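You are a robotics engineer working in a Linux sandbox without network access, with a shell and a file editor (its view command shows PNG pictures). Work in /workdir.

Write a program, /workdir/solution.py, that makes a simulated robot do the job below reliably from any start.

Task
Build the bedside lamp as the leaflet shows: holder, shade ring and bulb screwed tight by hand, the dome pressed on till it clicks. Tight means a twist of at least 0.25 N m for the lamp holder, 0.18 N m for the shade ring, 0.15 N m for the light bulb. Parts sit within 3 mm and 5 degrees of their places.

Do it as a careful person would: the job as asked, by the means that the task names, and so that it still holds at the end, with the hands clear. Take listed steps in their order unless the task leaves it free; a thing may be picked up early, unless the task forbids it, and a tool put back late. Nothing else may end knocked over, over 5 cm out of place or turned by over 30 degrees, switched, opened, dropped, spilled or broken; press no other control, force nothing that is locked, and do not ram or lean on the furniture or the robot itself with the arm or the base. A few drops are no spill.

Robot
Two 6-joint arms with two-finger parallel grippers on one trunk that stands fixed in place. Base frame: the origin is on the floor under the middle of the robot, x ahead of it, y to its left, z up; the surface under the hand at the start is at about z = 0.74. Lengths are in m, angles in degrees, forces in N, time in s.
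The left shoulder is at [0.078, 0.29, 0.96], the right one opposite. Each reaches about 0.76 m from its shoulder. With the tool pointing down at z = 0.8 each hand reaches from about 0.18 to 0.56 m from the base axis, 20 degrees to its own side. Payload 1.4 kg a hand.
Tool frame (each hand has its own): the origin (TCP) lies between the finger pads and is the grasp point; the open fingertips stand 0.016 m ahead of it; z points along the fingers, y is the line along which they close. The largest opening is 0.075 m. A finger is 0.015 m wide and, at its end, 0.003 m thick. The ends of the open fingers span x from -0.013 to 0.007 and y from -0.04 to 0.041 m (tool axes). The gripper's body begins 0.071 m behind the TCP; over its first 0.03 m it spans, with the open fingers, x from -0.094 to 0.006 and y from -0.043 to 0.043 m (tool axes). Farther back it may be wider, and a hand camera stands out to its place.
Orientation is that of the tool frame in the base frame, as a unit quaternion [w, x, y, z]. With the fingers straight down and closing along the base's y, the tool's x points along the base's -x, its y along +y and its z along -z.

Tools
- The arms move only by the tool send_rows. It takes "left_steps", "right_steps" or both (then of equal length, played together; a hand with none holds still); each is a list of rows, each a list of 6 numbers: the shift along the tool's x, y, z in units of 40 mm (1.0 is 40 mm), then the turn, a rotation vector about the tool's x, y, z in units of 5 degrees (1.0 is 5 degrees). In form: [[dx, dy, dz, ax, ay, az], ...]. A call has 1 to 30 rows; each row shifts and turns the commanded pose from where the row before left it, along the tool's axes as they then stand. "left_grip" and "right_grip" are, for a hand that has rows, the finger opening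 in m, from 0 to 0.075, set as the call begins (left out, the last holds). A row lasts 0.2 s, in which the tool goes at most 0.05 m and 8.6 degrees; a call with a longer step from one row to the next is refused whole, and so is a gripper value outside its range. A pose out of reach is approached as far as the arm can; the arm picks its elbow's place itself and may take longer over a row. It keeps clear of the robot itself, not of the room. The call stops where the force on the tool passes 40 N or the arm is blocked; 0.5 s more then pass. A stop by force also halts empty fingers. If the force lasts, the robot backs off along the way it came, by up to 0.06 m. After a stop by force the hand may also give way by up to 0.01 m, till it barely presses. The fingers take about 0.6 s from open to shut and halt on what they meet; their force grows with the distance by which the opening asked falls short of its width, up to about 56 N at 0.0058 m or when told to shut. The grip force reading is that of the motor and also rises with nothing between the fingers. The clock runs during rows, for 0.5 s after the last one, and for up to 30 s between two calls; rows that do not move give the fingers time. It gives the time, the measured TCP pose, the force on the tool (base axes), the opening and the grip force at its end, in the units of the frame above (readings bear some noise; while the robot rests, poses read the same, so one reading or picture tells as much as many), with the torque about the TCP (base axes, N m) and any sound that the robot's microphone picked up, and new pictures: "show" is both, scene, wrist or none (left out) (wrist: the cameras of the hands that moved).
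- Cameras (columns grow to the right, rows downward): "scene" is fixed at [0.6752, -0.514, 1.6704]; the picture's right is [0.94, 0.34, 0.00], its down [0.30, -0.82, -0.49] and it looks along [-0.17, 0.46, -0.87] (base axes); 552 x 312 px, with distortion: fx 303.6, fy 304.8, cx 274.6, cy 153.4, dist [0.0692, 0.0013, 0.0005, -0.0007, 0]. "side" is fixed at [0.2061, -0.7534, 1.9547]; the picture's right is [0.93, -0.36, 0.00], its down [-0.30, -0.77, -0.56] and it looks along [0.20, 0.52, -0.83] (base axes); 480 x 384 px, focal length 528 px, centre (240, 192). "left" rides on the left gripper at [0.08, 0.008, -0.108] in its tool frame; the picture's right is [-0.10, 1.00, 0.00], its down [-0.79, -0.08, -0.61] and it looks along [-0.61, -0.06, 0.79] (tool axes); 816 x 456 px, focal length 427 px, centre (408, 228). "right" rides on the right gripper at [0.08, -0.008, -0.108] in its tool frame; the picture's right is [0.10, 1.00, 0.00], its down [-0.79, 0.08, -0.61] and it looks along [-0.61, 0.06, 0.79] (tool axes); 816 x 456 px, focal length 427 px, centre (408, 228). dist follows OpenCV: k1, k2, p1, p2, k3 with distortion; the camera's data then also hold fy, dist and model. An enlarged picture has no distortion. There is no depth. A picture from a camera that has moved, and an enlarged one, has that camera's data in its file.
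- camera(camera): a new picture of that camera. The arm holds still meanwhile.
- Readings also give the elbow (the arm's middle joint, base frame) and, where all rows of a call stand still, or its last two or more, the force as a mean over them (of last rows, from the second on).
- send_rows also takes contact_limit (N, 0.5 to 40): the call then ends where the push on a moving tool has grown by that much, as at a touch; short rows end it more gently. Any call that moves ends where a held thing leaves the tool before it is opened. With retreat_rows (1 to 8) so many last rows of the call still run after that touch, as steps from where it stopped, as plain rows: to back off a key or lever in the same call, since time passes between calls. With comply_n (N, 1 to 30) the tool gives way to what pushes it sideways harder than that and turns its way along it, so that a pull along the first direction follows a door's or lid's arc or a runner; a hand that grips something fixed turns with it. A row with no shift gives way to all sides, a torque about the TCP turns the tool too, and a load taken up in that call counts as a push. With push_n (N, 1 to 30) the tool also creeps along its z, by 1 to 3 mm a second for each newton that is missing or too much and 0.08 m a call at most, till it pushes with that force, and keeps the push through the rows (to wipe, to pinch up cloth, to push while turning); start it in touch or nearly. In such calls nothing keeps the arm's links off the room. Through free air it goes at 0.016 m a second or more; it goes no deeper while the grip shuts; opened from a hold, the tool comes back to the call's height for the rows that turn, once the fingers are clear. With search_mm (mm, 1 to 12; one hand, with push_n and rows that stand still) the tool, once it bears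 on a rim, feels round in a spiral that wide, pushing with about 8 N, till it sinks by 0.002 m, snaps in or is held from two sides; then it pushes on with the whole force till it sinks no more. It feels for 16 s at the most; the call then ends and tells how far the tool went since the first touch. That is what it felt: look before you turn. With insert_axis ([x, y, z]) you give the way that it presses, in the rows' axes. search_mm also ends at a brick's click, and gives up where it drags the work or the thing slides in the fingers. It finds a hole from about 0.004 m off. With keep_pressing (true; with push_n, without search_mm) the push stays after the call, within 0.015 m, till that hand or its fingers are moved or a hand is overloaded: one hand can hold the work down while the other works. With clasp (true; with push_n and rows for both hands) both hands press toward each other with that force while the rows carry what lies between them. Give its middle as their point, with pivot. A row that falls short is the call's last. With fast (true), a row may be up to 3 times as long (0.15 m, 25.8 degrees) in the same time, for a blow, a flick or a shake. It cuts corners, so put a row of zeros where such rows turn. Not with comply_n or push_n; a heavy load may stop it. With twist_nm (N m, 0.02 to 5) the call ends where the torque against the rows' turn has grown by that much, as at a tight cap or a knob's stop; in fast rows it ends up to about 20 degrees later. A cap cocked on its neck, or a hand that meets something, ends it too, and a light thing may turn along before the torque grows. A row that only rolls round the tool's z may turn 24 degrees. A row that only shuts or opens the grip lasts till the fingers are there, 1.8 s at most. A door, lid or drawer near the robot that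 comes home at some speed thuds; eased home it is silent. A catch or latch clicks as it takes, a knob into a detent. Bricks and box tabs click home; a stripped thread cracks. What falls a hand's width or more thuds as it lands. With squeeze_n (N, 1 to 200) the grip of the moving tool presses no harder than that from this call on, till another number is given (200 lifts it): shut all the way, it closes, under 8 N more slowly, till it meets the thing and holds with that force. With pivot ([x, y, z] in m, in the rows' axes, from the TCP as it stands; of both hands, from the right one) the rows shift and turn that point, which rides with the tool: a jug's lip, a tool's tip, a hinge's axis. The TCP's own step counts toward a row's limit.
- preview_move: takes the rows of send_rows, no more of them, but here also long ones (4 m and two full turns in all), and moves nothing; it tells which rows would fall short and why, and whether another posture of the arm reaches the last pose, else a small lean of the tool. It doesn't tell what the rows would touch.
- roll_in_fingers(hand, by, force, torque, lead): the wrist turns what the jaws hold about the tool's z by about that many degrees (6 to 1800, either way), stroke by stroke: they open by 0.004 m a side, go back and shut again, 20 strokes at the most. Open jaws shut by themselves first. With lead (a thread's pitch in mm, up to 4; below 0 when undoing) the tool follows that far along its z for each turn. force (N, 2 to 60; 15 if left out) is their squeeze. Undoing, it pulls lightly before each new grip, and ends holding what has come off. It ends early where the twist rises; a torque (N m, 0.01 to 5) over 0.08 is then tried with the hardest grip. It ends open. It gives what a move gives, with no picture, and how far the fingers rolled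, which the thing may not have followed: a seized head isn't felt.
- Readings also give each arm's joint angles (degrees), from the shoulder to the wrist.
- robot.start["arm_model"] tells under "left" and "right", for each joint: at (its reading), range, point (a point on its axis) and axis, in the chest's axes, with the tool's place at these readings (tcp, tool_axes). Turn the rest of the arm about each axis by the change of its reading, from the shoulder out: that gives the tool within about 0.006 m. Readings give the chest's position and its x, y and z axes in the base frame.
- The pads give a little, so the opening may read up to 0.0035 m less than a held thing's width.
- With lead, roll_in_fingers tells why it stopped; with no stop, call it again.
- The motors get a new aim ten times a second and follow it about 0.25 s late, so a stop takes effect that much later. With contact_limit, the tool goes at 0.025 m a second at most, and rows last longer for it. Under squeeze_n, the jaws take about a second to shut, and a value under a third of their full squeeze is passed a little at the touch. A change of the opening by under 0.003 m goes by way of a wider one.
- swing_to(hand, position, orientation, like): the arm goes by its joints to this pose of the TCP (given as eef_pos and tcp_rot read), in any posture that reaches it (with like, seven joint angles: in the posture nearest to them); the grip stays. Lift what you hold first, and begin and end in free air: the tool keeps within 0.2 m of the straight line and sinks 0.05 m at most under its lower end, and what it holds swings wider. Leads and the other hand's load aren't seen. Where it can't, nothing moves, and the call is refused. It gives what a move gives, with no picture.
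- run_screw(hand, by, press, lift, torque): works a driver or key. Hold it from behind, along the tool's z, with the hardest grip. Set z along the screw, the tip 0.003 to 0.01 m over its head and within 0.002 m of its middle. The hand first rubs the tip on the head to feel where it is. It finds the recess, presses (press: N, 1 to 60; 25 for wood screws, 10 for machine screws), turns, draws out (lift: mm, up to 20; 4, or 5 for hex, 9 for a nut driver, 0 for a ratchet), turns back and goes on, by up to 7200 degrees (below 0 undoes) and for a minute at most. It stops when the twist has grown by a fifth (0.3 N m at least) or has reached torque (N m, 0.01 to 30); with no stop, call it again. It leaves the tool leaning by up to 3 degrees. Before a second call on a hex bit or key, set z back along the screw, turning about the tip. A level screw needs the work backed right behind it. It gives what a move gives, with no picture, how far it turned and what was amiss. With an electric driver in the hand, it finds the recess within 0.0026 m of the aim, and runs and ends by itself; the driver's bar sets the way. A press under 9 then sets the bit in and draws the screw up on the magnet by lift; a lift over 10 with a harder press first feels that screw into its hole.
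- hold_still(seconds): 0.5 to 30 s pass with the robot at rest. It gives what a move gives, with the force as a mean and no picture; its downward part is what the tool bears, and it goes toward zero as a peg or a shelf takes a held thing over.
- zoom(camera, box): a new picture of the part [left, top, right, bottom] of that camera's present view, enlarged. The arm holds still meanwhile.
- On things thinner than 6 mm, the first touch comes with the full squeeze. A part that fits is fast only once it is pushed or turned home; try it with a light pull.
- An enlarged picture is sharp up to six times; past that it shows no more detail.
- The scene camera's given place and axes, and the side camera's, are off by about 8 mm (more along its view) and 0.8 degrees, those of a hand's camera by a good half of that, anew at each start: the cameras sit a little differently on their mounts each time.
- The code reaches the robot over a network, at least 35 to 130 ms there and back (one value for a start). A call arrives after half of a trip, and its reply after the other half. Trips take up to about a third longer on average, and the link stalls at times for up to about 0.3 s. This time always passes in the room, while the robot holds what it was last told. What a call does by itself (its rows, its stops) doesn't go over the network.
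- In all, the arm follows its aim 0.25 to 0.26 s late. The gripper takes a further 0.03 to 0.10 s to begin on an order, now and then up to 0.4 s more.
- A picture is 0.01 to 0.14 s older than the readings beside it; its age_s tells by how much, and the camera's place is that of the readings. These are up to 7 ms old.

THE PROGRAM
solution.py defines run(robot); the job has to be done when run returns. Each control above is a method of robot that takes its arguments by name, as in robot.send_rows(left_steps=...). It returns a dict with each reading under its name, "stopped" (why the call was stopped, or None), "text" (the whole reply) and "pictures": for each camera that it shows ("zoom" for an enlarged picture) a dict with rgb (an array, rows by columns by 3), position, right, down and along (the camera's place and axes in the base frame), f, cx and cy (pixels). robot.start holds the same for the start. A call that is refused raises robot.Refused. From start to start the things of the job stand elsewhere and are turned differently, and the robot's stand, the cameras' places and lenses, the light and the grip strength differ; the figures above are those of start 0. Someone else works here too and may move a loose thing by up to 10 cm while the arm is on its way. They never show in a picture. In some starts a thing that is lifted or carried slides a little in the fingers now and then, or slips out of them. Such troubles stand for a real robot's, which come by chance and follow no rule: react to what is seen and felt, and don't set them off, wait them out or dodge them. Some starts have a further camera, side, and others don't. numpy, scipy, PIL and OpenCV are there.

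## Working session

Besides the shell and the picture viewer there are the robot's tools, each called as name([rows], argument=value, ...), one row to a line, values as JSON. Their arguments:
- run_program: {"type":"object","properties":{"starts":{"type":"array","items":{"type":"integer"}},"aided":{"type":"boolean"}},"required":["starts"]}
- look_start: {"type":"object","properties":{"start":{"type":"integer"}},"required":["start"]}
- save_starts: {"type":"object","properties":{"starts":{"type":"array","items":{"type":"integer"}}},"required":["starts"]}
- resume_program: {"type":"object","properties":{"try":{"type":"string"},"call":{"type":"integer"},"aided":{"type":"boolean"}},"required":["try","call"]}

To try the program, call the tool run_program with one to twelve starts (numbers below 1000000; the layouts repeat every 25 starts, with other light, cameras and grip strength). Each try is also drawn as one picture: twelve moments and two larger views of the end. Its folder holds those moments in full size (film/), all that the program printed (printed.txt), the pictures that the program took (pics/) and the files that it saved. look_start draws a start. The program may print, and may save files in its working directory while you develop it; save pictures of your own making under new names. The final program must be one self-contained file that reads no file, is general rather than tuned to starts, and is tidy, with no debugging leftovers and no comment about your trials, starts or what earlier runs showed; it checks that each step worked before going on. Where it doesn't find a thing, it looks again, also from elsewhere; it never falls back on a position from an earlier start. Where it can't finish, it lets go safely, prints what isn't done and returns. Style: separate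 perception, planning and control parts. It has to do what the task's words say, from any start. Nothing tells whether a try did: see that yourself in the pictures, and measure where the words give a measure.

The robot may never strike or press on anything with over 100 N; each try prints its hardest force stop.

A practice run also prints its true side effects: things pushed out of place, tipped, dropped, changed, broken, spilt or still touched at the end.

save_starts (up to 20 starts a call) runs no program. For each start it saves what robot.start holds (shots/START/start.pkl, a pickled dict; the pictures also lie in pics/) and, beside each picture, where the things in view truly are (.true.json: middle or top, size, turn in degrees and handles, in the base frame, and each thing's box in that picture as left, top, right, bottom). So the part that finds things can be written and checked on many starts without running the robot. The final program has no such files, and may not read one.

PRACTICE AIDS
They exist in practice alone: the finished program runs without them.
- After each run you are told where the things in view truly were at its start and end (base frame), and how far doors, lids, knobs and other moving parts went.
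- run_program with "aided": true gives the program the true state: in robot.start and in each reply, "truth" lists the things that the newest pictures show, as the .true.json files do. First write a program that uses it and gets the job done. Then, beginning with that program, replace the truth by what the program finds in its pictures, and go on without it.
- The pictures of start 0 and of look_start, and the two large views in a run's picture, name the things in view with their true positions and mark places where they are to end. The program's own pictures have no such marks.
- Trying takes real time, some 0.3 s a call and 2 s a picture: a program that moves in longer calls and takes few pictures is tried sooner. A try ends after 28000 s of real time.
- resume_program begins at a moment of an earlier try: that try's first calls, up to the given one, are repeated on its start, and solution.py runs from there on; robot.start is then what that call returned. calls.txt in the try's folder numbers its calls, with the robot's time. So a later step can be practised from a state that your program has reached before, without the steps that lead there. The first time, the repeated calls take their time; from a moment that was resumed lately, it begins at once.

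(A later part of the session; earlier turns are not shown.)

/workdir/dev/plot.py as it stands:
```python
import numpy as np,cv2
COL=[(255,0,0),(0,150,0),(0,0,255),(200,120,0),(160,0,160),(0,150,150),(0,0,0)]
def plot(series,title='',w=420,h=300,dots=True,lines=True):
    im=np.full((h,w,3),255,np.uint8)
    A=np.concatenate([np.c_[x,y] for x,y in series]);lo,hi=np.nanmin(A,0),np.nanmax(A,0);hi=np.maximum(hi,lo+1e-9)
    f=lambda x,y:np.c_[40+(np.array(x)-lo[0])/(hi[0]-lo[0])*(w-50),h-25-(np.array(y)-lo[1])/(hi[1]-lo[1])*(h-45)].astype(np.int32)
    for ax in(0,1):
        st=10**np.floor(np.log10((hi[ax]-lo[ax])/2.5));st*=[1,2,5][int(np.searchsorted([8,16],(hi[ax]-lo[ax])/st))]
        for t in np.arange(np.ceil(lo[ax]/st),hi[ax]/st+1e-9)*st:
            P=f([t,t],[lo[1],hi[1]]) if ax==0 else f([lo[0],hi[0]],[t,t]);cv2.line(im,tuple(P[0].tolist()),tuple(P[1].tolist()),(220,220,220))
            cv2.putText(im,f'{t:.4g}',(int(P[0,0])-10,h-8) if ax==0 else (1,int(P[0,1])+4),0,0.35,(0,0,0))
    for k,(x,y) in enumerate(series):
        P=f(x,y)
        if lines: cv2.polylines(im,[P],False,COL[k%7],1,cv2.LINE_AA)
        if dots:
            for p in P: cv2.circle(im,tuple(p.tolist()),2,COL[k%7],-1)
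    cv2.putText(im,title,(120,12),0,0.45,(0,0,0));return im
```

```bash
cd /workdir; sed -n 260,700p src/e_job.py
```

```text
                raise Trouble("the %s arm was stopped on its way" % hand.side)
            if hand.held is not None or not hand.recount():
                return
            log('RECOUNT', hand.side, (hand.joints - joints) / DEG)  #dev

    # ---- Picking up and letting go ----

    def plan_pick(self, hands, things, pitches, step=None):
        """The hand, thing, grasp and spin that suit the picking and, given a step, the work at the lamp as well; or None."""
        stops, best = step and self.stops(step), None
        ways_up = [(thing, thing) for thing in things] + [(thing, thing.moved(thing.at(thing.shape.height), -thing.axis))
                                                          for thing in things if thing.name in REVERSIBLE and thing.axis[2] < 0.9]
        for hand in hands:
            there = self.working_space(hand, *self.lamp)
            for grasp in grasps_for(things[0].name, pitches):
                later = there.choose(grasp, stops) if step else [0]
                merit = later and later[0] + (0.3 * min(len(there.sweep(grasp, stops)), 20) if step and step.twist else 0)
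                for thing, guess in ways_up if later else ():
                    now = self.working_space(hand, thing).choose(grasp, [guess, guess.shifted(UP * 0.04)])
                    if now and (best is None or now[0] + merit > best[0]):
                        best = now[0] + merit, hand, thing, guess, grasp, now[1]
        return best and best[1:]

    def reach_for(self, hand, thing, guess, grasp, spin):
        """Brings the open fingers round a thing. Gives the thing as this hand sees it."""
        self.goto(hand, hand.rig.solve(*standoff(hand.rig, *grasp.poses(guess, spin)))[0], grip=grasp.opening, rest=3)
        log('REACH', thing.name, hand.side, 'cost', grasp.cost, 'q', hand.joints / DEG, 't', hand.reply['clock'])  #dev
        view, before = self.look(hand), thing.position.copy()
        self.learn(view)
        guess = self.refit(view, thing, guess.shifted(thing.position - before), [4 * MM, 4 * MM, 2 * MM])
        position, rotation = grasp.poses(guess, spin)
        hand.slide(position + retreat(rotation) * 10 * MM + UP * 2 * MM, rotation, rest=3)
        return self.close_in(hand, thing, guess, grasp, spin)

    def close_in(self, hand, thing, guess, grasp, spin):
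        """Looks at a thing from just off the grasp, and moves into the grasp."""
        seen = self.refit(self.look(hand), thing, guess, 2 * MM)
        position, rotation = grasp.poses(seen, spin)
        if length(position - hand.pose[0]) > 4 * MM:
            hand.slide(position + UP * MM, rotation, pace=3 * MM)
        hand.settle(position, rotation, across=1.2 * MM, upright=1 * MM, turned=1.5 * DEG, tries=6)
        log('  at', (hand.pose[0] - position) * 1000, short(hand))  #dev
        return seen

    def take(self, hand, thing, grasp, squeeze):
        """Shuts the fingers on a thing that they stand round."""
        hand.grip(0, squeeze)
        hand.held, hand.grasp = thing.within(*hand.pose), grasp
        hand.held.position[1] = grasp.held(thing).position[1]
        if not hand.grips:
            log('  gap', short(hand))  #dev
            self.release(hand)
            raise Trouble("the fingers missed the %s" % thing.name)

    def pick(self, step):
        """Picks up the step's part. If it cannot go straight to the lamp, or slides in the fingers, it is laid down and taken anew."""
        for _ in range(4):
            things = [thing for thing in self.loose if thing.name == step.name]
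            plan = things and self.plan_pick(self.hands, things, step.pitches, step)
            if plan:
                hand = self.lift(*plan, step.squeeze)
                if hand.holds_well:
                    return hand
                log('SLID', step.name)  #dev
                self.put_down(hand)
            elif not things or not self.move_aside(things):
                break
        raise Trouble("no %s is found that a hand can take" % step.name)

    def move_aside(self, things, avoid=()):
        """Moves one of some things of a kind to a free and handy spot. Tells whether a hand could take one."""
        hands = [hand for hand in self.hands if len(free_places(things[0], [*self.things(), *avoid], self.ground, hand.rig.base)) > 1]
        plan = self.plan_pick(hands, things, (30, 40, 20, 46, 10, 49, 52, -20, -30, -40, 80, -80, 100, -100))
        if plan:
            self.put_down(self.lift(*plan, 30), avoid)
        return bool(plan)

    def lift(self, hand, thing, guess, grasp, spin, squeeze):
        seen = self.reach_for(hand, thing, guess, grasp, spin)
        hand.clicked = self.partner(hand).clicked = False
        self.take(hand, seen, grasp, squeeze)
        self.loose.remove(thing)
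        position, rotation = hand.pose
        for _ in range(2):
            hand.slide(position + UP * 0.035, rotation, rest=3)
            if hand.pose[0][2] > position[2] + 0.03:
                break
        log('  up', (hand.pose[0] - position) * 1000, 'strain', hand.sag / DEG, short(hand))  #dev
        self.check_grip(hand, self.look(hand))
        return hand

    def release(self, hand):
        hand.relax()
        hand.grip(hand.grasp.opening)
        hand.held = None

    def let_go(self, hand):
        self.release(hand)
        hand.back_off()

    def put_down(self, hand, avoid=()):
        """Sets the held part on a free spot of the table: upright if that can be done, or else lying so that it can be taken from its top."""
        grasp, space, name = Grasp.of(hand.held, hand.grasp.width), self.working_space(hand), hand.held.name
        for place in free_places(hand.load, [*self.things(), *avoid], self.ground, hand.rig.base)[:30]:
            options = []
            for model in [on_table(name)] + lying_poses(name):
                stops = [model.shifted(place + UP * 0.04), model.shifted(place)]
                now = space.choose(grasp, stops)
                again = now and ([np.inf] if model.axis[2] > 0.9 else space.choose(grasps_for(name, [58])[0], stops))
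                options += [(now[0] + again[0], stops[1], *now[1:])] if again else []
            if options:
                _, thing, spin, joints = max(options, key=lambda option: option[0])
                self.goto(hand, joints[0], rest=3)
                for height in (8 * MM, 0):
                    hand.slide(*grasp.poses(thing.shifted(UP * height), spin), pace=4 * MM)
                self.let_go(hand)
                self.loose.append(thing)
                return
        raise Trouble("there is no room to put the %s down" % name)

    # ---- Sliding the foot to where both arms reach it ----

    def bring_near(self, last_chance):
        """Drags the foot as near as the things allow. At the last chance to do so, things that hem it in are moved aside."""
        for _ in range(7):
            foot = self.lamp[0]
            plan = self.plan_drag(dragging_way(foot, self.loose, self.ground, self.bases))
            if plan:
                self.drag(*plan)
                continue
            if not last_chance or length((self.bases - foot.position)[:, :2]).min() < 0.52:
                return
            ways = {thing: dragging_way(foot, [other for other in self.loose if other is not thing], self.ground, self.bases)
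                    for thing in self.loose if thing.name in PINCHES}
            hindrances = sorted((thing for thing in ways if len(ways[thing])), key=lambda thing: awkwardness(ways[thing], self.bases)[-1])
            if not any(self.move_aside([thing], [Thing("cover", place) for place in ways[thing]]) for thing in hindrances):
                return

    def plan_drag(self, way):
        """The hand, grasp and spin that serve for the longest first stretch of a way, and that stretch."""
        while len(way) > 2:
            stops, best = [self.lamp[0].moved(place) for place in np.vstack([way[:-1:3], way[-1]])], None
            for hand in self.hands:
                space = self.working_space(hand, *self.lamp)
                for grasp in grasps_for("foot", (35, 45, 25, 53, 60, 66)):
                    choice = space.choose(grasp, stops)
                    if choice and (best is None or choice[0] > best[0]):
                        best = choice[0], hand, grasp, choice[1], way
            if best:
                return best[1:]
            way = way[:int(0.7 * len(way))]
        return None

    def drag(self, hand, grasp, spin, way):
        log('DRAG', hand.side, way[0] * 1000, way[-1] * 1000, len(way))  #dev
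        self.park(self.partner(hand))
        self.take(hand, self.reach_for(hand, self.lamp[0], self.lamp[0], grasp, spin), grasp, 45)
        (position, rotation), start = hand.pose, hand.load.at(0.06)
        pulls = np.vstack([np.zeros(3), DRAG_PULL * unit(np.gradient(way, axis=0)[1:]) + DRAG_LIFT * UP])
        for place, change in zip(way[1:], np.diff(pulls, axis=0)):
            stopped = hand.slide(position + (place - start) * [1, 1, 0], rotation, pace=5 * MM, rest=1, strain=hand.sag + hand.strain_for(change))
            self.shift_lamp(hand.load.at(0.06) - self.lamp[0].position)
            log('  dragged', (self.lamp[0].position - place) * 1000, (hand.pose[0] - position)[2] * 1000, hand.load.axis[:2] / DEG, hand.sag / DEG, short(hand), TT(self, 'foot'))  #dev
            if stopped or not hand.grips:
                raise Trouble("the foot did not follow the hand")
        self.let_go(hand)
        self.place_lamp(self.look(hand))
        log('  foot', self.lamp[0].position * 1000, TT(self, 'foot'))  #dev

    # ---- Putting a part on the lamp ----

    def on_lamp(self, name, height):
        return Thing(name, self.lamp[0].at(height))

    def stops(self, step):
        """The part above the lamp, at its mouth, and as far down as it is carried."""
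        top, entry = max(thing.at(thing.shape.height)[2] for thing in self.lamp[:step.number]) - TABLE, step.mouth - step.tip
        return [self.on_lamp(step.name, height) for height in (top + 0.015, entry, max(step.rest, entry - 0.08))]

    def upright_pose(self, hand, point, height):
        """The tool's pose that stands the held part upright, with its own height at a point."""
        rotation = turn_onto(hand.load.axis, UP) @ hand.pose[1]
        return point - rotation @ hand.held.at(height), rotation

    def measure(self, hand, step, mouth, watcher):
        """Lets one hand's camera tell where the lamp's mouth is from the held part."""
        if watcher is hand:
            view = self.look(hand)
            part = self.check_grip(hand, view, step.tip)
        else:
            view = self.look(watcher, (mouth.point - UP * 0.06 + hand.load.middle) / 2)
            part = Fit(view, [hand.load], 2.5 * MM, self.things(), 1 * DEG, step.tip)
        tip = hand.load.at(step.tip)
        shift = part.point + mouth.point - tip - self.lamp[0].at(step.mouth)
        spread = np.sqrt(np.diag(mouth.covariance)) + 0.7 * MM
        lamp = Fit(view, [thing.moved(thing.position + shift) for thing in self.lamp], spread, self.loose + [part.thing], 0.6 * DEG, step.mouth)
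        if min(part.support, lamp.support) > 0.45 and lamp.count > 20:
            mouth.sight(tip, part, lamp)
        log('    view', 'own' if watcher is hand else 'obs', (part.point - lamp.point) * 1000, 'sup', round(part.support, 2), part.count, round(lamp.support, 2), lamp.count, 'tilt', part.thing.axis[:2] / DEG, '=>', (tip - mouth.point) * 1000, '+-', np.sqrt(np.diag(mouth.covariance)) * 1000, 'true', true_offset(self, step))  #dev
        snap(view, [part.thing] + lamp.things, step.name + ('_own' if watcher is hand else '_obs'))  #dev

    def watch(self, watcher, point, elevation, doubt):
        """Moves a hand's camera to where it sees a point from low down. Tells whether there is such a place."""
        post = self.space(watcher).lookout(point, elevation, doubt, self.loose, watcher.joints)
        if post is not None:
            self.goto(watcher, post, alone=True, grip=OPEN, rest=3)
        return post is not None

    def gauge(self, hand, step, mouth, posted=True):
        """Measures with both cameras, moving the watching one if need be, until the mouth's place is sure."""
        watcher = self.partner(hand)
        self.measure(hand, step, mouth, hand)
        for attempt in range(4):
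            if (attempt or not posted) and not self.watch(watcher, mouth.point, step.watch, mouth.doubt):
                log('NO POST')  #dev
                break
            self.measure(hand, step, mouth, watcher)
            if length(mouth.doubt) < 0.45 * MM:
                return
        if length(mouth.doubt) > 1.5 * MM:
            raise Trouble("the lamp is not seen under the %s" % step.name)

    def lead_in(self, hand, step):
        """Carries the held part over the lamp and lets it into its mouth.

        Gives the mouth's place as this arm has it and, for a screwed part, the spins of a first stroke.
        """
        grasp, stops, space = Grasp.of(hand.held, hand.grasp.width), self.stops(step), self.working_space(hand, *self.lamp)
        spins = space.sweep(grasp, stops) if step.twist else None
        choice = space.choose(grasp, stops, spins[:2] if step.twist else None)
        if choice is None:
            raise Trouble("the %s cannot be brought to the lamp" % step.name)
        self.goto(hand, choice[2][0], rest=3)
        log('MATE', step.name, choice[2][1] / DEG)  #dev
        mouth = Estimate(self.lamp[0].at(step.mouth), 3 * MM)
        self.gauge(hand, step, mouth, posted=False)
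        for tolerance in np.array([1.1, 0.9, 0.8, 0.8, 0.8]) * MM:
            for _ in range(6):
                offset, line = hand.load.at(step.tip) - mouth.point, hand.fall / hand.fall[2]
                if length(offset - line * offset[2]) < tolerance and 0.5 * MM < offset[2] < 9 * MM and hand.load.axis[2] > np.cos(2.2 * DEG):
                    break
                before = hand.pose[0]
                position, rotation = self.upright_pose(hand, mouth.point + line * np.clip(offset[2], 4 * MM, 6 * MM), step.tip)
                if length(position - before) > 6 * MM:
                    hand.slide(position, rotation)
                miss = hand.settle(position, rotation, hand.held.at(step.tip), across=0.73 * tolerance, upright=2.5 * MM, turned=1.5 * DEG, along=line, tries=6)
                log('  settled', miss, short(hand))  #dev
                mouth.blur(0.15 * MM + 0.02 * length(hand.pose[0] - before))
                self.gauge(hand, step, mouth)
            hand.sink(offset[2] + step.lead_in + 2 * MM)
            log('  sunk', (hand.load.at(step.tip) - mouth.point) * 1000, short(hand))  #dev
            mouth.blur(0.25 * MM)
            self.gauge(hand, step, mouth)
            if mouth.point[2] - hand.load.at(step.tip)[2] > step.lead_in - 0.5 * MM:
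                return mouth.point, spins
            hand.sink(-12 * MM)
            mouth.blur(1.5 * MM)
            self.gauge(hand, step, mouth)
        raise Trouble("the %s did not go on" % step.name)

    def lower(self, hand, step, mouth):
        """Lets the held part down along the lamp's axis to where it rests, or as far as the stem leaves the hand room."""
        lowest = max(step.rest + (-1 if step.twist else 1) * MM, step.mouth - deepest(hand.held, 5 * MM))
        goal = mouth + UP * (lowest - step.mouth)
        for point in np.linspace(hand.load.position, goal, int(length(goal - hand.load.position) / 0.03) + 2)[1:]:
            stopped = hand.slide(*self.upright_pose(hand, point * UP + goal * [1, 1, 0], 0), pace=4 * MM)
            log('  down', (hand.load.position - point) * 1000, short(hand), TT(self, step.name))  #dev
            if stopped or hand.load.position[2] > point[2] + 12 * MM:
                self.take_off(hand, mouth)
                raise Trouble("the %s sticks" % step.name)
        log('  drop', (lowest - step.rest) * 1000)  #dev

    def take_off(self, hand, mouth):
        """Lifts the held part off the lamp."""
        hand.relax()
        hand.slide(*self.upright_pose(hand, mouth + UP * 8 * MM, 0), pace=4 * MM)
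        self.lamp.pop()

    def regrasp(self, step):
        """Takes hold of the part on the lamp. Gives the hand and, for a screwed part, the spins that it can go through."""
        part, best = self.lamp[-1], None
        stops = [part, self.on_lamp(step.name, max(step.seat, step.mouth - 0.08))]
        for hand in self.hands:
            space = self.working_space(hand, *self.lamp)
            for grasp in grasps_for(step.name, step.pitches):
                spins = space.sweep(grasp, stops) if step.twist else []
                choice = space.choose(grasp, stops, spins[:2] if step.twist else None)
                if choice and (len(spins) > 4 or not step.twist) and (best is None or choice[0] + 0.3 * len(spins) > best[0]):
                    best = choice[0] + 0.3 * len(spins), hand, grasp, choice[1], spins
        if best is None:
            raise Trouble("no hand can take hold of the %s on the lamp" % step.name)
        _, hand, grasp, spin, spins = best
        self.park(self.partner(hand))
        self.lamp[-1] = self.reach_for(hand, part, part, grasp, spin)
        self.take(hand, self.lamp[-1], grasp, step.squeeze)
        return hand, spins

    def stroke(self, hand, step, spins, goal, push=0.0):
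        """Turns the held part clockwise through the spins, or till the twist has passed a goal twice running.

        Gives the spin reached and the twist that lasted.
        """
        grasp, twists = Grasp.of(hand.held, hand.grasp.width), [0.0, 0.0]
        spin = spins[0] + wrap(bearing(np.cross(hand.pose[1][:, 1], UP)) - spins[0])
        while spin > spins[-1] + DEG and min(twists[-2:]) < goal:
            if push or twists[-1] > 0.6 * goal:
                angle = np.clip((goal - twists[-1]) * 30, 3, 5) * DEG
            else:
                angle = (16 if self.lamp[-1].position[2] > TABLE + step.seat + 1.5 * MM else 9) * DEG
            angle = min(angle, spin - spins[-1])
            hand.wind(grasp, self.lamp[-1].shifted(-UP * 1.5 * MM), spin, spin - angle, step.lead, push)
            self.lamp[-1] = self.lamp[-1].shifted(-UP * step.lead * angle / (2 * np.pi))
            spin -= angle
            twists.append(hand.torque[2] - RUNNING_TWIST)
            if push or twists[-1] > 0.06: log('    tw %.0f %.2f' % (spin / DEG, twists[-1]), (hand.load.position - self.lamp[-1].position) * 1000, hand.sag / DEG, short(hand), TT(self, 'foot', step.name)); kd(hand)  #dev
        log('  stroke %.0f z %.1f' % ((spins[0] - spin) / DEG, (self.lamp[-1].position[2] - TABLE) * 1000), *['%.0f' % (t * 100) for t in twists[2:]], (hand.load.position - self.lamp[-1].position) * 1000, 't', hand.reply['clock'], TT(self, step.name))  #dev
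        return spin, max(np.minimum(twists[1:], twists[:-1]))

    def screw(self, step, seated):
        """Screws the part on the lamp down, stroke by stroke, and pulls it tight with a fresh grip, pressing the foot on the table."""
        hand, spins = self.regrasp(step)
        grasp, turned = hand.grasp, 0.0
        while turned < 2 * np.pi * ((step.rest - step.seat) / step.lead + 3):
            goal = step.twist + TIGHT_MARGIN if seated else 0.1
            spin, twist = self.stroke(hand, step, spins[:12] if seated else spins, goal, 8.0 if seated else 0.0)
            if twist > step.twist + (0.05 if seated else TIGHT_MARGIN):
                return hand
            turned += 2 * np.pi if seated and twist > 0.1 else spins[0] - spin
            if twist > 0.1 and not seated:
                spins = spins[max(len(spins) // 2 - 5, 0):]
            seated = twist > 0.1
            self.release(hand)
            hand.wind(grasp, self.lamp[-1], spin, spins[0], rest=3)
            self.lamp[-1] = self.close_in(hand, self.lamp[-1], self.lamp[-1], grasp, spins[0])
            self.take(hand, self.lamp[-1], grasp, step.squeeze)
        raise Trouble("the %s does not come tight" % step.name)

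    def press(self, hand, step):
        """Presses the held part straight down, harder and harder, till it clicks."""
        for _ in range(12):
            if self.clicked or hand.bear_down(3):
                break
            log('  press', hand.load.position * 1000, hand.load.axis[:2] / DEG, hand.sag / DEG, short(hand), TT(self, 'foot', 'shade', step.name)); kd(hand)  #dev
        log('  pressed', hand.clicked, hand.load.position * 1000, short(hand), TT(self, 'foot', 'shade', step.name))  #dev
        if not self.clicked:
            raise Trouble("the %s did not click" % step.name)

    def check_seat(self, hand, step):
        """Looks whether the part sits at its place; if the first look leaves a doubt, the other hand looks from low down."""
        self.lamp[-1] = self.on_lamp(step.name, step.seat)
        view = self.look(hand)
        self.place_lamp(view)
        height = agreed_height([self.sight(view, step)])
        if height is None or abs(height - step.seat) > 0.7 * SEATED:
            height = agreed_height([self.sight_from_side(self.partner(hand), step)]) or height
        log('SEAT', step.name, height and (height - step.seat) * 1000, 't', hand.reply['clock'], TT(self, 'foot', step.name))  #dev
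        if height is None or abs(height - step.seat) > SEATED:
            raise Trouble("the %s is not seen at its place" % step.name)

    # ---- The steps ----

    def perform(self, step):
        if not self.lamp:
            raise Trouble("the foot is not to be found")
        if step.twist and len(self.lamp) > step.number and self.lamp[-1].position[2] > TABLE + step.rest + 2 * SEATED:
            self.take_off(self.regrasp(step)[0], self.lamp[-1].position * [1, 1, 0] + UP * (TABLE + step.mouth))
        if len(self.lamp) == step.number:
            if step.number <= 3 and not self.carrier:
                self.bring_near(last_chance=step.number == 3)
            hand = self.carrier or self.pick(step)
            mouth, spins = self.lead_in(hand, step)
            self.lamp.append(Thing(step.name, mouth + UP * (step.rest - step.mouth)))
        elif step.twist:
            hand = None
        elif (step.rest == step.seat or self.clicked) and abs(self.lamp[-1].position[2] - TABLE - step.seat) < SEATED:
            self.lamp[-1] = self.on_lamp(step.name, step.seat)
            return
        else:
            hand = self.regrasp(step)[0]
            mouth = self.lamp[-1].position * [1, 1, 0] + UP * (TABLE + step.mouth)
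        if hand:
            self.lower(hand, step, mouth)
        if step.twist:
            seated = False
            if hand:
                self.park(self.partner(hand))
                seated = self.stroke(hand, step, spins, 0.1)[1] > 0.1
                self.let_go(hand)
            hand = self.screw(step, seated)
        elif step.rest > step.seat:
            self.press(hand, step)
        self.let_go(hand)
        self.check_seat(hand, step)

    def free_hands(self, step, keep):
        """Gets the hands clear of everything. A part that is not yet on the lamp is kept in hand, or else put down."""
        for hand in self.hands:
            hand.grip(0 if hand.held is not None else min(hand.opening, OPEN), step.squeeze)
            if hand.grips and hand.held.name != "foot" and len(self.lamp) == step.number:
                hand.slide(hand.pose[0] + UP * 0.025)
            else:
                if hand.held is not None:
                    self.release(hand)
                if self.space(hand).clearance(hand.joints, hand.opening)[0] < 0.02:
                    hand.back_off()
        for hand in sorted(self.hands, key=lambda hand: hand.held is not None):
            if hand.held is not None and not (keep and hand.holds_well):
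                self.put_down(hand)
            self.park(hand)

    def build(self):
        """Goes through the steps. Gives those that are not done."""
        for step in STEPS:
            for attempt in range(5):
                try:
                    if not self.scene_pose:
                        self.survey()
                    elif attempt:
                        self.free_hands(step, keep=attempt % 2)
                        self.look_round(step, self.ground.middle + LOOK_SHIFTS[attempt - 1])
                    self.perform(step)
                    break
                except (Trouble, self.robot.Refused) as trouble:
                    print("Step %d (%s): %s." % (step.number, step.name, trouble))
                    on_trouble(self, step, trouble)  #dev
            else:
                return STEPS[step.number - 1:]
        return []


def run(robot):
    job = Job(robot)
    undone = job.build()
    try:
        job.free_hands((undone or STEPS[-1:])[0], keep=False)
    except (Trouble, robot.Refused) as trouble:
        print("The hands are not clear: %s." % trouble)
    print("Not done: " + ", ".join(step.name for step in undone) + "." if undone else "The lamp is built.")
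```

```bash
cd /workdir; cat dev/harness.py dev/exp.py; cat dev/mock.py; cat dev/ed.py dev/load.py; ls dev
```

```text
# dev only
import pickle, time, sys
sys.path.insert(0,'/workdir/dev')
np.set_printoptions(linewidth=200,suppress=True,precision=1)
NAMES={'lamp foot':'foot','foot cover':'cover','brass collar':'collar','wooden sleeve':'sleeve','green bead':'bead','dark spacer':'spacer','lamp holder':'holder','lamp shade':'shade','shade ring':'ring','light bulb':'bulb','opal dome':'dome','bulb stand':'stand'}
def true_things(truth):
    return [Thing(NAMES[t['name']],t['centre'][:2]+[t['foot_top_z'][0]]) for t in truth if t['name'] in NAMES]
def show(view,things,name=None,gamma=0.6,others=()):
    im=(255*(view.rgb/255)**gamma).astype(np.uint8)
    for t in things:
        P,N=view.outline(t,[o for o in list(things)+list(others) if o is not t],spacing=4)
        for u in view.project(P).round().astype(int): im[u[1],u[0]]=(255,0,0)
    if name: cv2.imwrite(name,im[...,::-1])
    return im
def short(h):
    r=h.reply;side=h.side
    return f"t {r['clock']} F {r[side+'_wrist_force']} M {r[side+'_wrist_torque']} gap {r[side+'_finger_gap']} "+(str(r['stopped'])[:80] if r['stopped'] else '')+' | '.join(l for l in r['text'].split('\n') if not l.startswith(('left_','right_','chest','clock','left joints','right joints','truth','stopped')))[:200]
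T0=time.time()
import os
LOGF=open('log.txt','w') if '/runs/' in os.getcwd() else sys.stdout
def log(*a): print(*[round(x,2) if isinstance(x,float) else x for x in a],flush=True,file=LOGF)
SN=[0]
def snap(view,things,tag):
    SN[0]+=1;cv2.imwrite(f'v{SN[0]:03d}_{tag}.jpg',show(view,things)[...,::-1],[cv2.IMWRITE_JPEG_QUALITY,92])
    if KEEP:
        import copy;v=copy.copy(view);v.image=None;dump((v,things),f'v{SN[0]:03d}_{tag}.pkl')
KEEP=True
def true_offset(job,step):
    T=true_things(job.robot.last.get('truth',[]));F=[t for t in T if t.name=='foot'] or [t for t in true_things(job.robot.known.values()) if t.name=='foot']
    A=[t for t in T if t.name==step.name]
    if not F or not A: return None
    m=F[0].at(step.mouth);return min((a.at(step.tip)-m for a in A),key=length)*1000
def tru(r,*names):
    return '; '.join(f"{NAMES.get(t['name'])} {np.array(t['centre'][:2]+[t['foot_top_z'][0]])*1000} tilt {t['tilt']} yaw {t['yaw']}" for t in r.get('truth',[]) if NAMES.get(t['name']) in names)
class Counting:
    def __init__(s,robot,n=0): s.r=robot;s.n=n;s.start=robot.start;s.Refused=robot.Refused;s.last=robot.start;s.known={t['name']:t for t in robot.start.get('truth',[])};s.spent={};s.q={}
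    def __getattr__(s,k):
        f=getattr(s.r,k)
        def g(*a,**kw):
            s.n+=1;t=time.time();r=f(*a,**kw);s.spent[k]=s.spent.get(k,0)+np.array([1,time.time()-t])
            odd=' | '.join(l for l in r['text'].split('\n') if l and not l.startswith(('left_','right_','chest','clock','left joints','right joints','truth','stops so far','picture','left camera','right camera')))
            if r['stopped']: odd+=str(r['stopped'])
            if odd and k=='send_rows': log('  TEXT',r['clock'],odd[:500])
            if k=='send_rows':
                for sd in SIDES:
                    q=np.array(r[sd+'_joint angles'])
                    if sd+'_steps' not in kw and sd in s.q and np.abs(q-s.q[sd]).max()>0.15: log('  CREEP',sd,q-s.q[sd])
                    s.q[sd]=q
            if r.get('truth'): s.last=r;s.known.update({t['name']:t for t in r['truth']})
            return r
        return g
def dump(obj,name):
    import types
    m=sys.modules.setdefault(Thing.__module__,types.ModuleType('m'));m.__dict__.update({k:v for k,v in globals().items() if isinstance(v,type)})
    class P(pickle.Pickler):
        def persistent_id(s,o): return 'robot' if isinstance(o,Counting) else ('S'+[k for k in SHAPES if SHAPES[k] is o][0]) if isinstance(o,Shape) and o in SHAPES.values() else None
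    P(open(name,'wb')).dump(obj)
def undump(name,robot):
    class U(pickle.Unpickler):
        def persistent_load(s,p): return robot if p=='robot' else SHAPES[p[1:]]
        def find_class(s,m,n): return globals()[n] if n in globals() and not m.startswith(('numpy','scipy')) else super().find_class(m,n)
    return U(open(name,'rb')).load()
def T(job,*names):
    job.robot.camera(camera='scene');return tru(job.robot.last,*names)
def first_look_dev(job):
    tiles=[job.robot.zoom(camera='scene',box=[x,y,x+212,y+120])['pictures']['zoom'] for y in (0,96,192) for x in (0,170,340)]
    pickle.dump((tiles,job.robot.start.get('truth')),open('tiles.pkl','wb'))
    return true_things(job.robot.start['truth'])
KD=[]
def kd(hand):
    KD.append(np.concatenate([hand.joints,hand.aim,hand.force,hand.torque,[hand.side=='left']]));np.save('kd.npy',KD)
VERBOSE=False
def TT(job,*names):
    return T(job,*names) if job.robot.start.get('truth') else ''
def stock_errors(job):
    Ts=true_things(job.robot.known.values()) if 0 else true_things(job.robot.start.get('truth') or [])
    if not Ts: return ' '.join('%s%s'%(t.name,t.position*1000) for t in job.things())
    return ' '.join('%s%s'%(t.name,min((t.position-u.position for u in Ts if u.name==t.name),key=length,default=t.position)*1000) for t in job.things())
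NT=[0]
def on_trouble(job,step,trouble):
    import traceback
    NT[0]+=1;log('TROUBLE',step.name,trouble,'t',job.hands[0].reply['clock'],job.hands[1].reply['clock'],[f.name+':'+str(f.lineno) for f in traceback.extract_tb(trouble.__traceback__)]);dump(job,f'job{NT[0]}.pkl')
    if NT[0]>=MAXT: raise SystemExit('too many troubles')
MAXT=7
real_run=run
def run(robot):
    robot=Counting(robot)
    try: real_run(robot)
    except SystemExit as e: print(e)
    finally: log('real',time.time()-T0,'cpu',time.process_time(),robot.spent)
exec(open('/workdir/dev/load.py').read())
import sys,json
QUIET=[True]
_log=log
def log(*a):
    if not QUIET[0] or str(a[0]).startswith(('DRAG','TROUBLE','NO POST','!!')): _log('   ',*a)
def snap(*a): pass
def short(h): return ''
def TT(*a): return ''
def kd(*a): pass
def on_trouble(job,step,trouble):
    import traceback
    _log('    TROUBLE',step.name,trouble,[f.name+':'+str(f.lineno) for f in traceback.extract_tb(trouble.__traceback__)]);dump(job,'/tmp/mock%d.pkl'%job.s);raise SystemExit
class Counting: 
    Refused=KeyError
    def __init__(s,start): s.start=start
JOB=[None]
def follow(self,path,rest=2,strain=None,**o):
    path=np.atleast_2d(path);job=JOB[0]
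    if 'grip' in o: self.opening=o['grip']
    room=np.minimum(path-self.rig.chain.limits[0],self.rig.chain.limits[1]-path).min()
    if room<1.5*DEG: log('!! limit',self.side,job.now,round(room/DEG,1),path[np.minimum(path-self.rig.chain.limits[0],self.rig.chain.limits[1]-path).min(1).argmin()]/DEG)
    if path[:,2].min()<22*DEG: log('!! stretched',self.side,job.now,path[:,2].min()/DEG)
    job.rows+=len(path)+rest+4
    but=[] if self.held is None else job.lamp
    caller=sys._getframe(1).f_code.co_name
    if caller!='travel':
        gap=job.space(self,*but).clearance(path[::2],self.opening,None,table=False).min()
        if gap<(-1 if job.now in ('cover','ring') else 2)*MM: log('!! gap',self.side,job.now,caller,sys._getframe(2).f_code.co_name,round(gap*1000,1))
    self.joints=self.aim=path[-1]
def settle(self,position,rotation,*a,**k): self.slide(position,rotation);return 0
def sink(self,depth,push=0): self.slide(self.pose[0]-UP*depth);return True
def grip(self,opening,squeeze=200,rows=1): self.opening=opening
def take(self,hand,thing,grasp,squeeze):
    hand.opening=grasp.width;hand.held,hand.grasp=thing.within(*hand.pose),grasp
def gauge(self,hand,step,mouth,posted=True):
    watcher=self.partner(hand);eye=watcher.rig.camera(watcher.posture)[0]
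    if not posted:
        ray=mouth.point-hand.rig.camera(hand.posture)[0]
        if not self.watch(watcher,mouth.point,step.watch,ray): log('NO POST',step.name)
        else:
            e=mouth.point-watcher.rig.camera(watcher.posture)[0];self.note.append('w%.0f/%.0f'%(length(e)*100,abs(np.sin(bearing(e)-bearing(ray)))*10))
def stroke(self,hand,step,spins,goal,push=0.0):
    grasp=Grasp.of(hand.held,hand.grasp.width)
    spin = spins[0] + wrap(bearing(np.cross(hand.pose[1][:, 1], UP)) - spins[0])
    hand.wind(grasp,self.lamp[-1].shifted(-UP*1.5*MM),spin,spins[-1],step.lead)
    self.k+=1;self.note.append('%s%d'%(hand.side[0],round((spin-spins[-1])/DEG)));self.lamp[-1]=self.on_lamp(step.name,step.seat)
    return spins[-1],(0.0,0.0,0.15,0.5)[min(self.k,3)]
Hand.follow=follow;Hand.settle=settle;Hand.sink=sink;Hand.grip=grip;Hand.relax=Hand.recount=lambda s:False;Hand.bear_down=lambda s,p:setattr(s,"clicked",True)
Job.take=take;Job.gauge=gauge;Job.stroke=stroke
Job.look=Job.learn=Job.place_lamp=Job.check_grip=lambda s,*a:None
Job.refit=lambda s,view,thing,guess,spread:guess
Job.sight=lambda s,view,step:(step.seat,1)
def free_hands(self,step,keep):
    self.now='free';real_free(self,step,keep)
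real_free=Job.free_hands;Job.free_hands=free_hands
_perform=Job.perform
def perform(self,step):
    self.now=step.name;self.k=0;self.note.append(step.name[:3]+':');_perform(self,step)
Job.perform=perform
_pp=Job.plan_pick
def plan_pick(self,*a,**k):
    r=_pp(self,*a,**k);self.note.append('none' if not r else '%s%.0f'%(r[0].side[0].upper(),np.arccos(-r[3].rotation[2,2])/DEG));return r
Job.plan_pick=plan_pick
def layout(s):
    T=truth(s);out=[]
    for t in T:
        if t['name'] in NAMES:
            n=NAMES[t['name']]
            if t['tilt']>30:
                m=lying_poses(n)[20];out.append(m.shifted(np.array(t['centre'])*[1,1,0]))
            else: out.append(Thing(n,t['centre'][:2]+[t['foot_top_z'][0]]))
    return out
def mock(s):
    t0=time.time()
    start=pickle.load(open(f'/workdir/shots/{s}/start.pkl','rb'));job=JOB[0]=Job(Counting(start));job.s=s;job.rows=0;job.note=[];job.now='start'
    things=layout(s);job.lamp=[t for t in things if t.name=='foot'];job.loose=[t for t in things if t.name!='foot'];job.ground.extend(things,job.bases);job.scene_pose=1
    _log('start',s,job.missing())
    for h in job.hands: h.joints=h.aim=PARKED.copy()
    try:
        job.build();job.free_hands(STEPS[-1],False)
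    except SystemExit: pass
    _log('   ',' '.join(job.note),'| R',length((job.bases-job.lamp[0].position)[:,:2])*100,'cpu',round(time.time()-t0),'rows',job.rows)
if __name__=='__main__':
    for s in (map(int,sys.argv[1:]) if len(sys.argv)>1 else range(25)): mock(s)
def sub(f,a,b,n=1):
    f='/workdir/src/'+f if '/' not in f else f
    s=open(f).read();assert s.count(a)>=1,('missing',a);assert n==0 or s.count(a)==n,('count',s.count(a),a);open(f,'w').write(s.replace(a,b))
import glob
for f in sorted(glob.glob('/workdir/src/*.py'))+['/workdir/dev/harness.py']: exec(compile(open(f).read(),f,'exec'))
from mont import mont
from plot import plot
from truth import truth
__pycache__
an1.py
an2.py
an3.py
an4.py
an5.py
an6.py
an7.py
an8.py
an9.py
base.py
cal.pkl
cal1.py
cal2.py
cal3.py
col1.py
cv
dbg1.py
det1.py
det2.py
ed.py
exp.py
exp_screw.py
exp_stack.py
exp_survey.py
exp_wind.py
exp_wrist.py
f2.py
f3.py
far.py
fing.py
fitprof.py
harness.py
kd1.py
kin.py
lay.py
lay2.py
lay3.py
lib0.py
load.py
mock.py
mont.py
mounts.pkl
mounts12.pkl
mounts6.pkl
plot.py
prof2.py
refine.py
sh1.py
sh2.py
sight12.pkl
sight6.pkl
site.py
src_old1
src_old2
src_old3
src_old4
surv.py
surv2.py
t1.py
t2.py
t3.py
t4.py
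t5.py
ti1.py
truth.py
vis.py
```

```bash
cd /workdir; cat dev/prof2.py dev/truth.py; ls runs | tr '\n' ' '; ls runs/043_start17 | head -40; df -h /workdir | tail -1; sed -n 272,292p src/b_see.py
```

```text
exec(open('/workdir/dev/load.py').read())
import sys,glob
def load(f):
    v,things=undump(f,None);v.image=cv2.GaussianBlur(v.rgb.astype(np.float32),(0,0),0.7)+12;return v,things
def refine(name,fn,p,files,tilt=3*DEG):
    p=np.array(p,float);p0=p.copy();obs=[]
    for f in files:
        v,things=load(f)
        for t in things:
            if t.name==name: obs.append([v,t,[o for o in things if o is not t],t.middle.copy(),f])
    for reach in (8,6,4,3,3,2,2,2):
        S=Shape(fn(*p),SHAPES[name].colour);A=S.section;B=np.roll(A,-1,0);dP=[(np.array(fn(*(p+0.01*e)))/1000-A)/0.01 for e in np.eye(len(p))]
        n=len(p)+6*len(obs);Js=[];offs=[];ws=[]
        for i,o in enumerate(obs):
            v,t,others=o[:3];t.shape=S
            X,N=v.outline(t,others)
            if len(X)<5: continue
            off,g=v.seek(X,N,reach);a=v.leverage(X,N)
            l=(X-t.position)@t.axes;rz=np.c_[np.hypot(l[:,0],l[:,1]),l[:,2]];er=l[:,:2]/np.maximum(rz[:,:1],1e-9)
            tt=np.clip(((rz[:,None]-A)*(B-A)).sum(2)/np.maximum(((B-A)**2).sum(1),1e-12),0,1)
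            kk=np.linalg.norm(A+tt[...,None]*(B-A)-rz[:,None],axis=2).argmin(1);tk=tt[np.arange(len(X)),kk][:,None]
            J=np.zeros((len(X),n))
            for j,d in enumerate(dP):
                e=d[kk]*(1-tk)+d[(kk+1)%len(A)]*tk
                J[:,j]=(a*(np.c_[er*e[:,:1],e[:,1]]@t.axes.T)).sum(1)
            J[:,len(p)+6*i:len(p)+6*i+6]=np.c_[a/1000,np.cross(X-t.middle,a)*DEG]
            Js.append(J);offs.append(off);ws.append(g)
        J=np.concatenate(Js);off=np.concatenate(offs);w0=np.concatenate(ws)
        Pm=np.diag([1.0]*len(p)+[0.3,0.3,0.3,.3,.3,.3]*len(obs));e0=np.r_[p0-p,np.concatenate([np.r_[(o[3]-o[1].middle)*1000,np.cross(o[1].axis,UP)/DEG] for o in obs])]
        x=np.zeros(n)
        for it in range(6):
            w=w0/(1+((off-J@x)/max(0.3*reach,0.7))**2)**2
            x=np.linalg.solve(J.T@(J*w[:,None])+Pm,J.T@(w*off)+Pm@e0)
        p+=x[:len(p)]
        for i,o in enumerate(obs):
            d=x[len(p)+6*i:len(p)+6*i+6];t=o[1];m=t.middle+d[:3]/1000;ax=turn(d[3:]*DEG)@t.axis;o[1]=t.moved(m-ax*t.shape.height/2,ax)
        print(reach,np.round(p,2),'sup %.2f'%np.mean((np.abs(off-J@x)<1)&(w0>0.2)),len(obs))
    return p,obs
import json,numpy as np
def truth(s):
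    T={}
    for c in ['scene','side','left','right']:
        for t in json.load(open(f'/workdir/shots/{s}/pics/000_{c}.true.json'))['things']:
            T[(t['name'],tuple(t['centre']))]=t
    return list(T.values())
003_start0 004_start0 005_start1 005_start10 005_start11 005_start12 005_start2 005_start3 005_start4 005_start5 005_start6 005_start7 005_start8 005_start9 006_start0 007_start0 008_start0 009_start12 009_start6 010_start0 011_start0 012_start0 012_start6 013_start6 014_start1 015_start6 016_start0 017_start6 018_start6 019_start11 019_start20 019_start4 020_start20 021_start20 022_start17 022_start23 023_start23 024_start1 024_start23 025_start23 026_start1 026_start23 027_start0 027_start1 027_start2 027_start3 028_start0 029_start0 030_start0 030_start1 030_start2 031_start0 031_start1 032_start14 032_start23 033_start14 033_start23 034_start14 034_start22 034_start24 034_start5 035_start12 035_start14 035_start18 035_start20 035_start24 035_start5 036_start12 036_start18 036_start24 036_start3 036_start5 036_start7 037_start10 037_start12 037_start14 037_start20 037_start22 037_start5 038_start0 038_start1 038_start2 038_start3 039_start10 039_start11 039_start13 039_start15 039_start16 039_start18 039_start19 039_start21 039_start24 039_start4 039_start5 039_start6 040_start0 040_start1 040_start2 040_start3 041_start10 041_start11 041_start13 041_start17 041_start18 041_start19 041_start24 041_start4 041_start5 041_start6 041_start8 041_start9 042_start11 042_start12 042_start14 042_start15 042_start16 042_start17 042_start20 042_start21 042_start24 042_start4 042_start7 042_start9 043_start15 043_start16 043_start17 043_start22 043_start23 043_start40 044_start17 045_start17 046_start17 calls.txt
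film
film.png
job1.pkl
job2.pkl
job3.pkl
job4.pkl
job5.pkl
kd.npy
log.txt
pics
printed.txt
solution.py
v001_scene.jpg
v001_scene.pkl
v002_stock.jpg
v002_stock.pkl
v003_stock.jpg
v003_stock.pkl
v004_stock.jpg
v004_stock.pkl
v005_stock.jpg
v005_stock.pkl
v006_stock.jpg
v006_stock.pkl
v007_stock.jpg
v007_stock.pkl
v008_stock.jpg
v008_stock.pkl
v009_stock.jpg
v009_stock.pkl
v010_stock.jpg
v010_stock.pkl
v011_stock.jpg
v011_stock.pkl
v012_stock.jpg
v012_stock.pkl
v013_stock.jpg
v013_stock.pkl
v014_stock.jpg
/dev/vda        252G   16G   66G  20% /
    image = np.median([view.image.mean(2) for view in views], 0).astype(np.float32)
    counts = (14, 12, 3, 2, 6, 6, 6, 6)
    sides = np.repeat(np.diff(FINGER_OUTLINE, axis=0), counts, 0)
    shares = np.concatenate([(np.arange(count) + 0.5) / count for count in counts])[:, None]
    finger = np.repeat(FINGER_OUTLINE[:-1], counts, 0) + shares * sides + [0, OPEN / 2, 0]
    points, sides = np.vstack([finger, finger * [1, -1, 1]]), np.vstack([sides, sides * [-1, 1, -1]])

    def project(points, mount):
        local = (points @ turn(mount[..., 3:]) - rig.eye - mount[..., None, :3]) @ rig.eye_axes
        return local[..., :2] / local[..., 2:] * views[0].focal + views[0].centre

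    def outward(mount):
        return unit(project(points + 0.01 * sides, mount) - project(points, mount))[:, ::-1] * [-1, 1]

    mounts = np.pad(grid(*[np.arange(-16, 17, 1.25) * MM] * 3), ((0, 0), (0, 3)))
    smooth, pixels, normals = cv2.GaussianBlur(np.log(image), (0, 0), 1.5), project(points, mounts), 2.5 * outward(np.zeros(6))
    mount = mounts[np.clip(sample(smooth, pixels + normals) - sample(smooth, pixels - normals), -0.1, 0.25).sum(1).argmax()]
    prior = np.diag(np.repeat([8 * MM, 0.6 * DEG], 3) ** -2)
    for reach in (5, 4, 3, 2, 2):
        pixels, normals, offsets = project(points, mount), outward(mount), np.arange(-reach - 2, reach + 3)
        profile = sample(image, pixels[:, None] + offsets[:, None] * normals[:, None])
```

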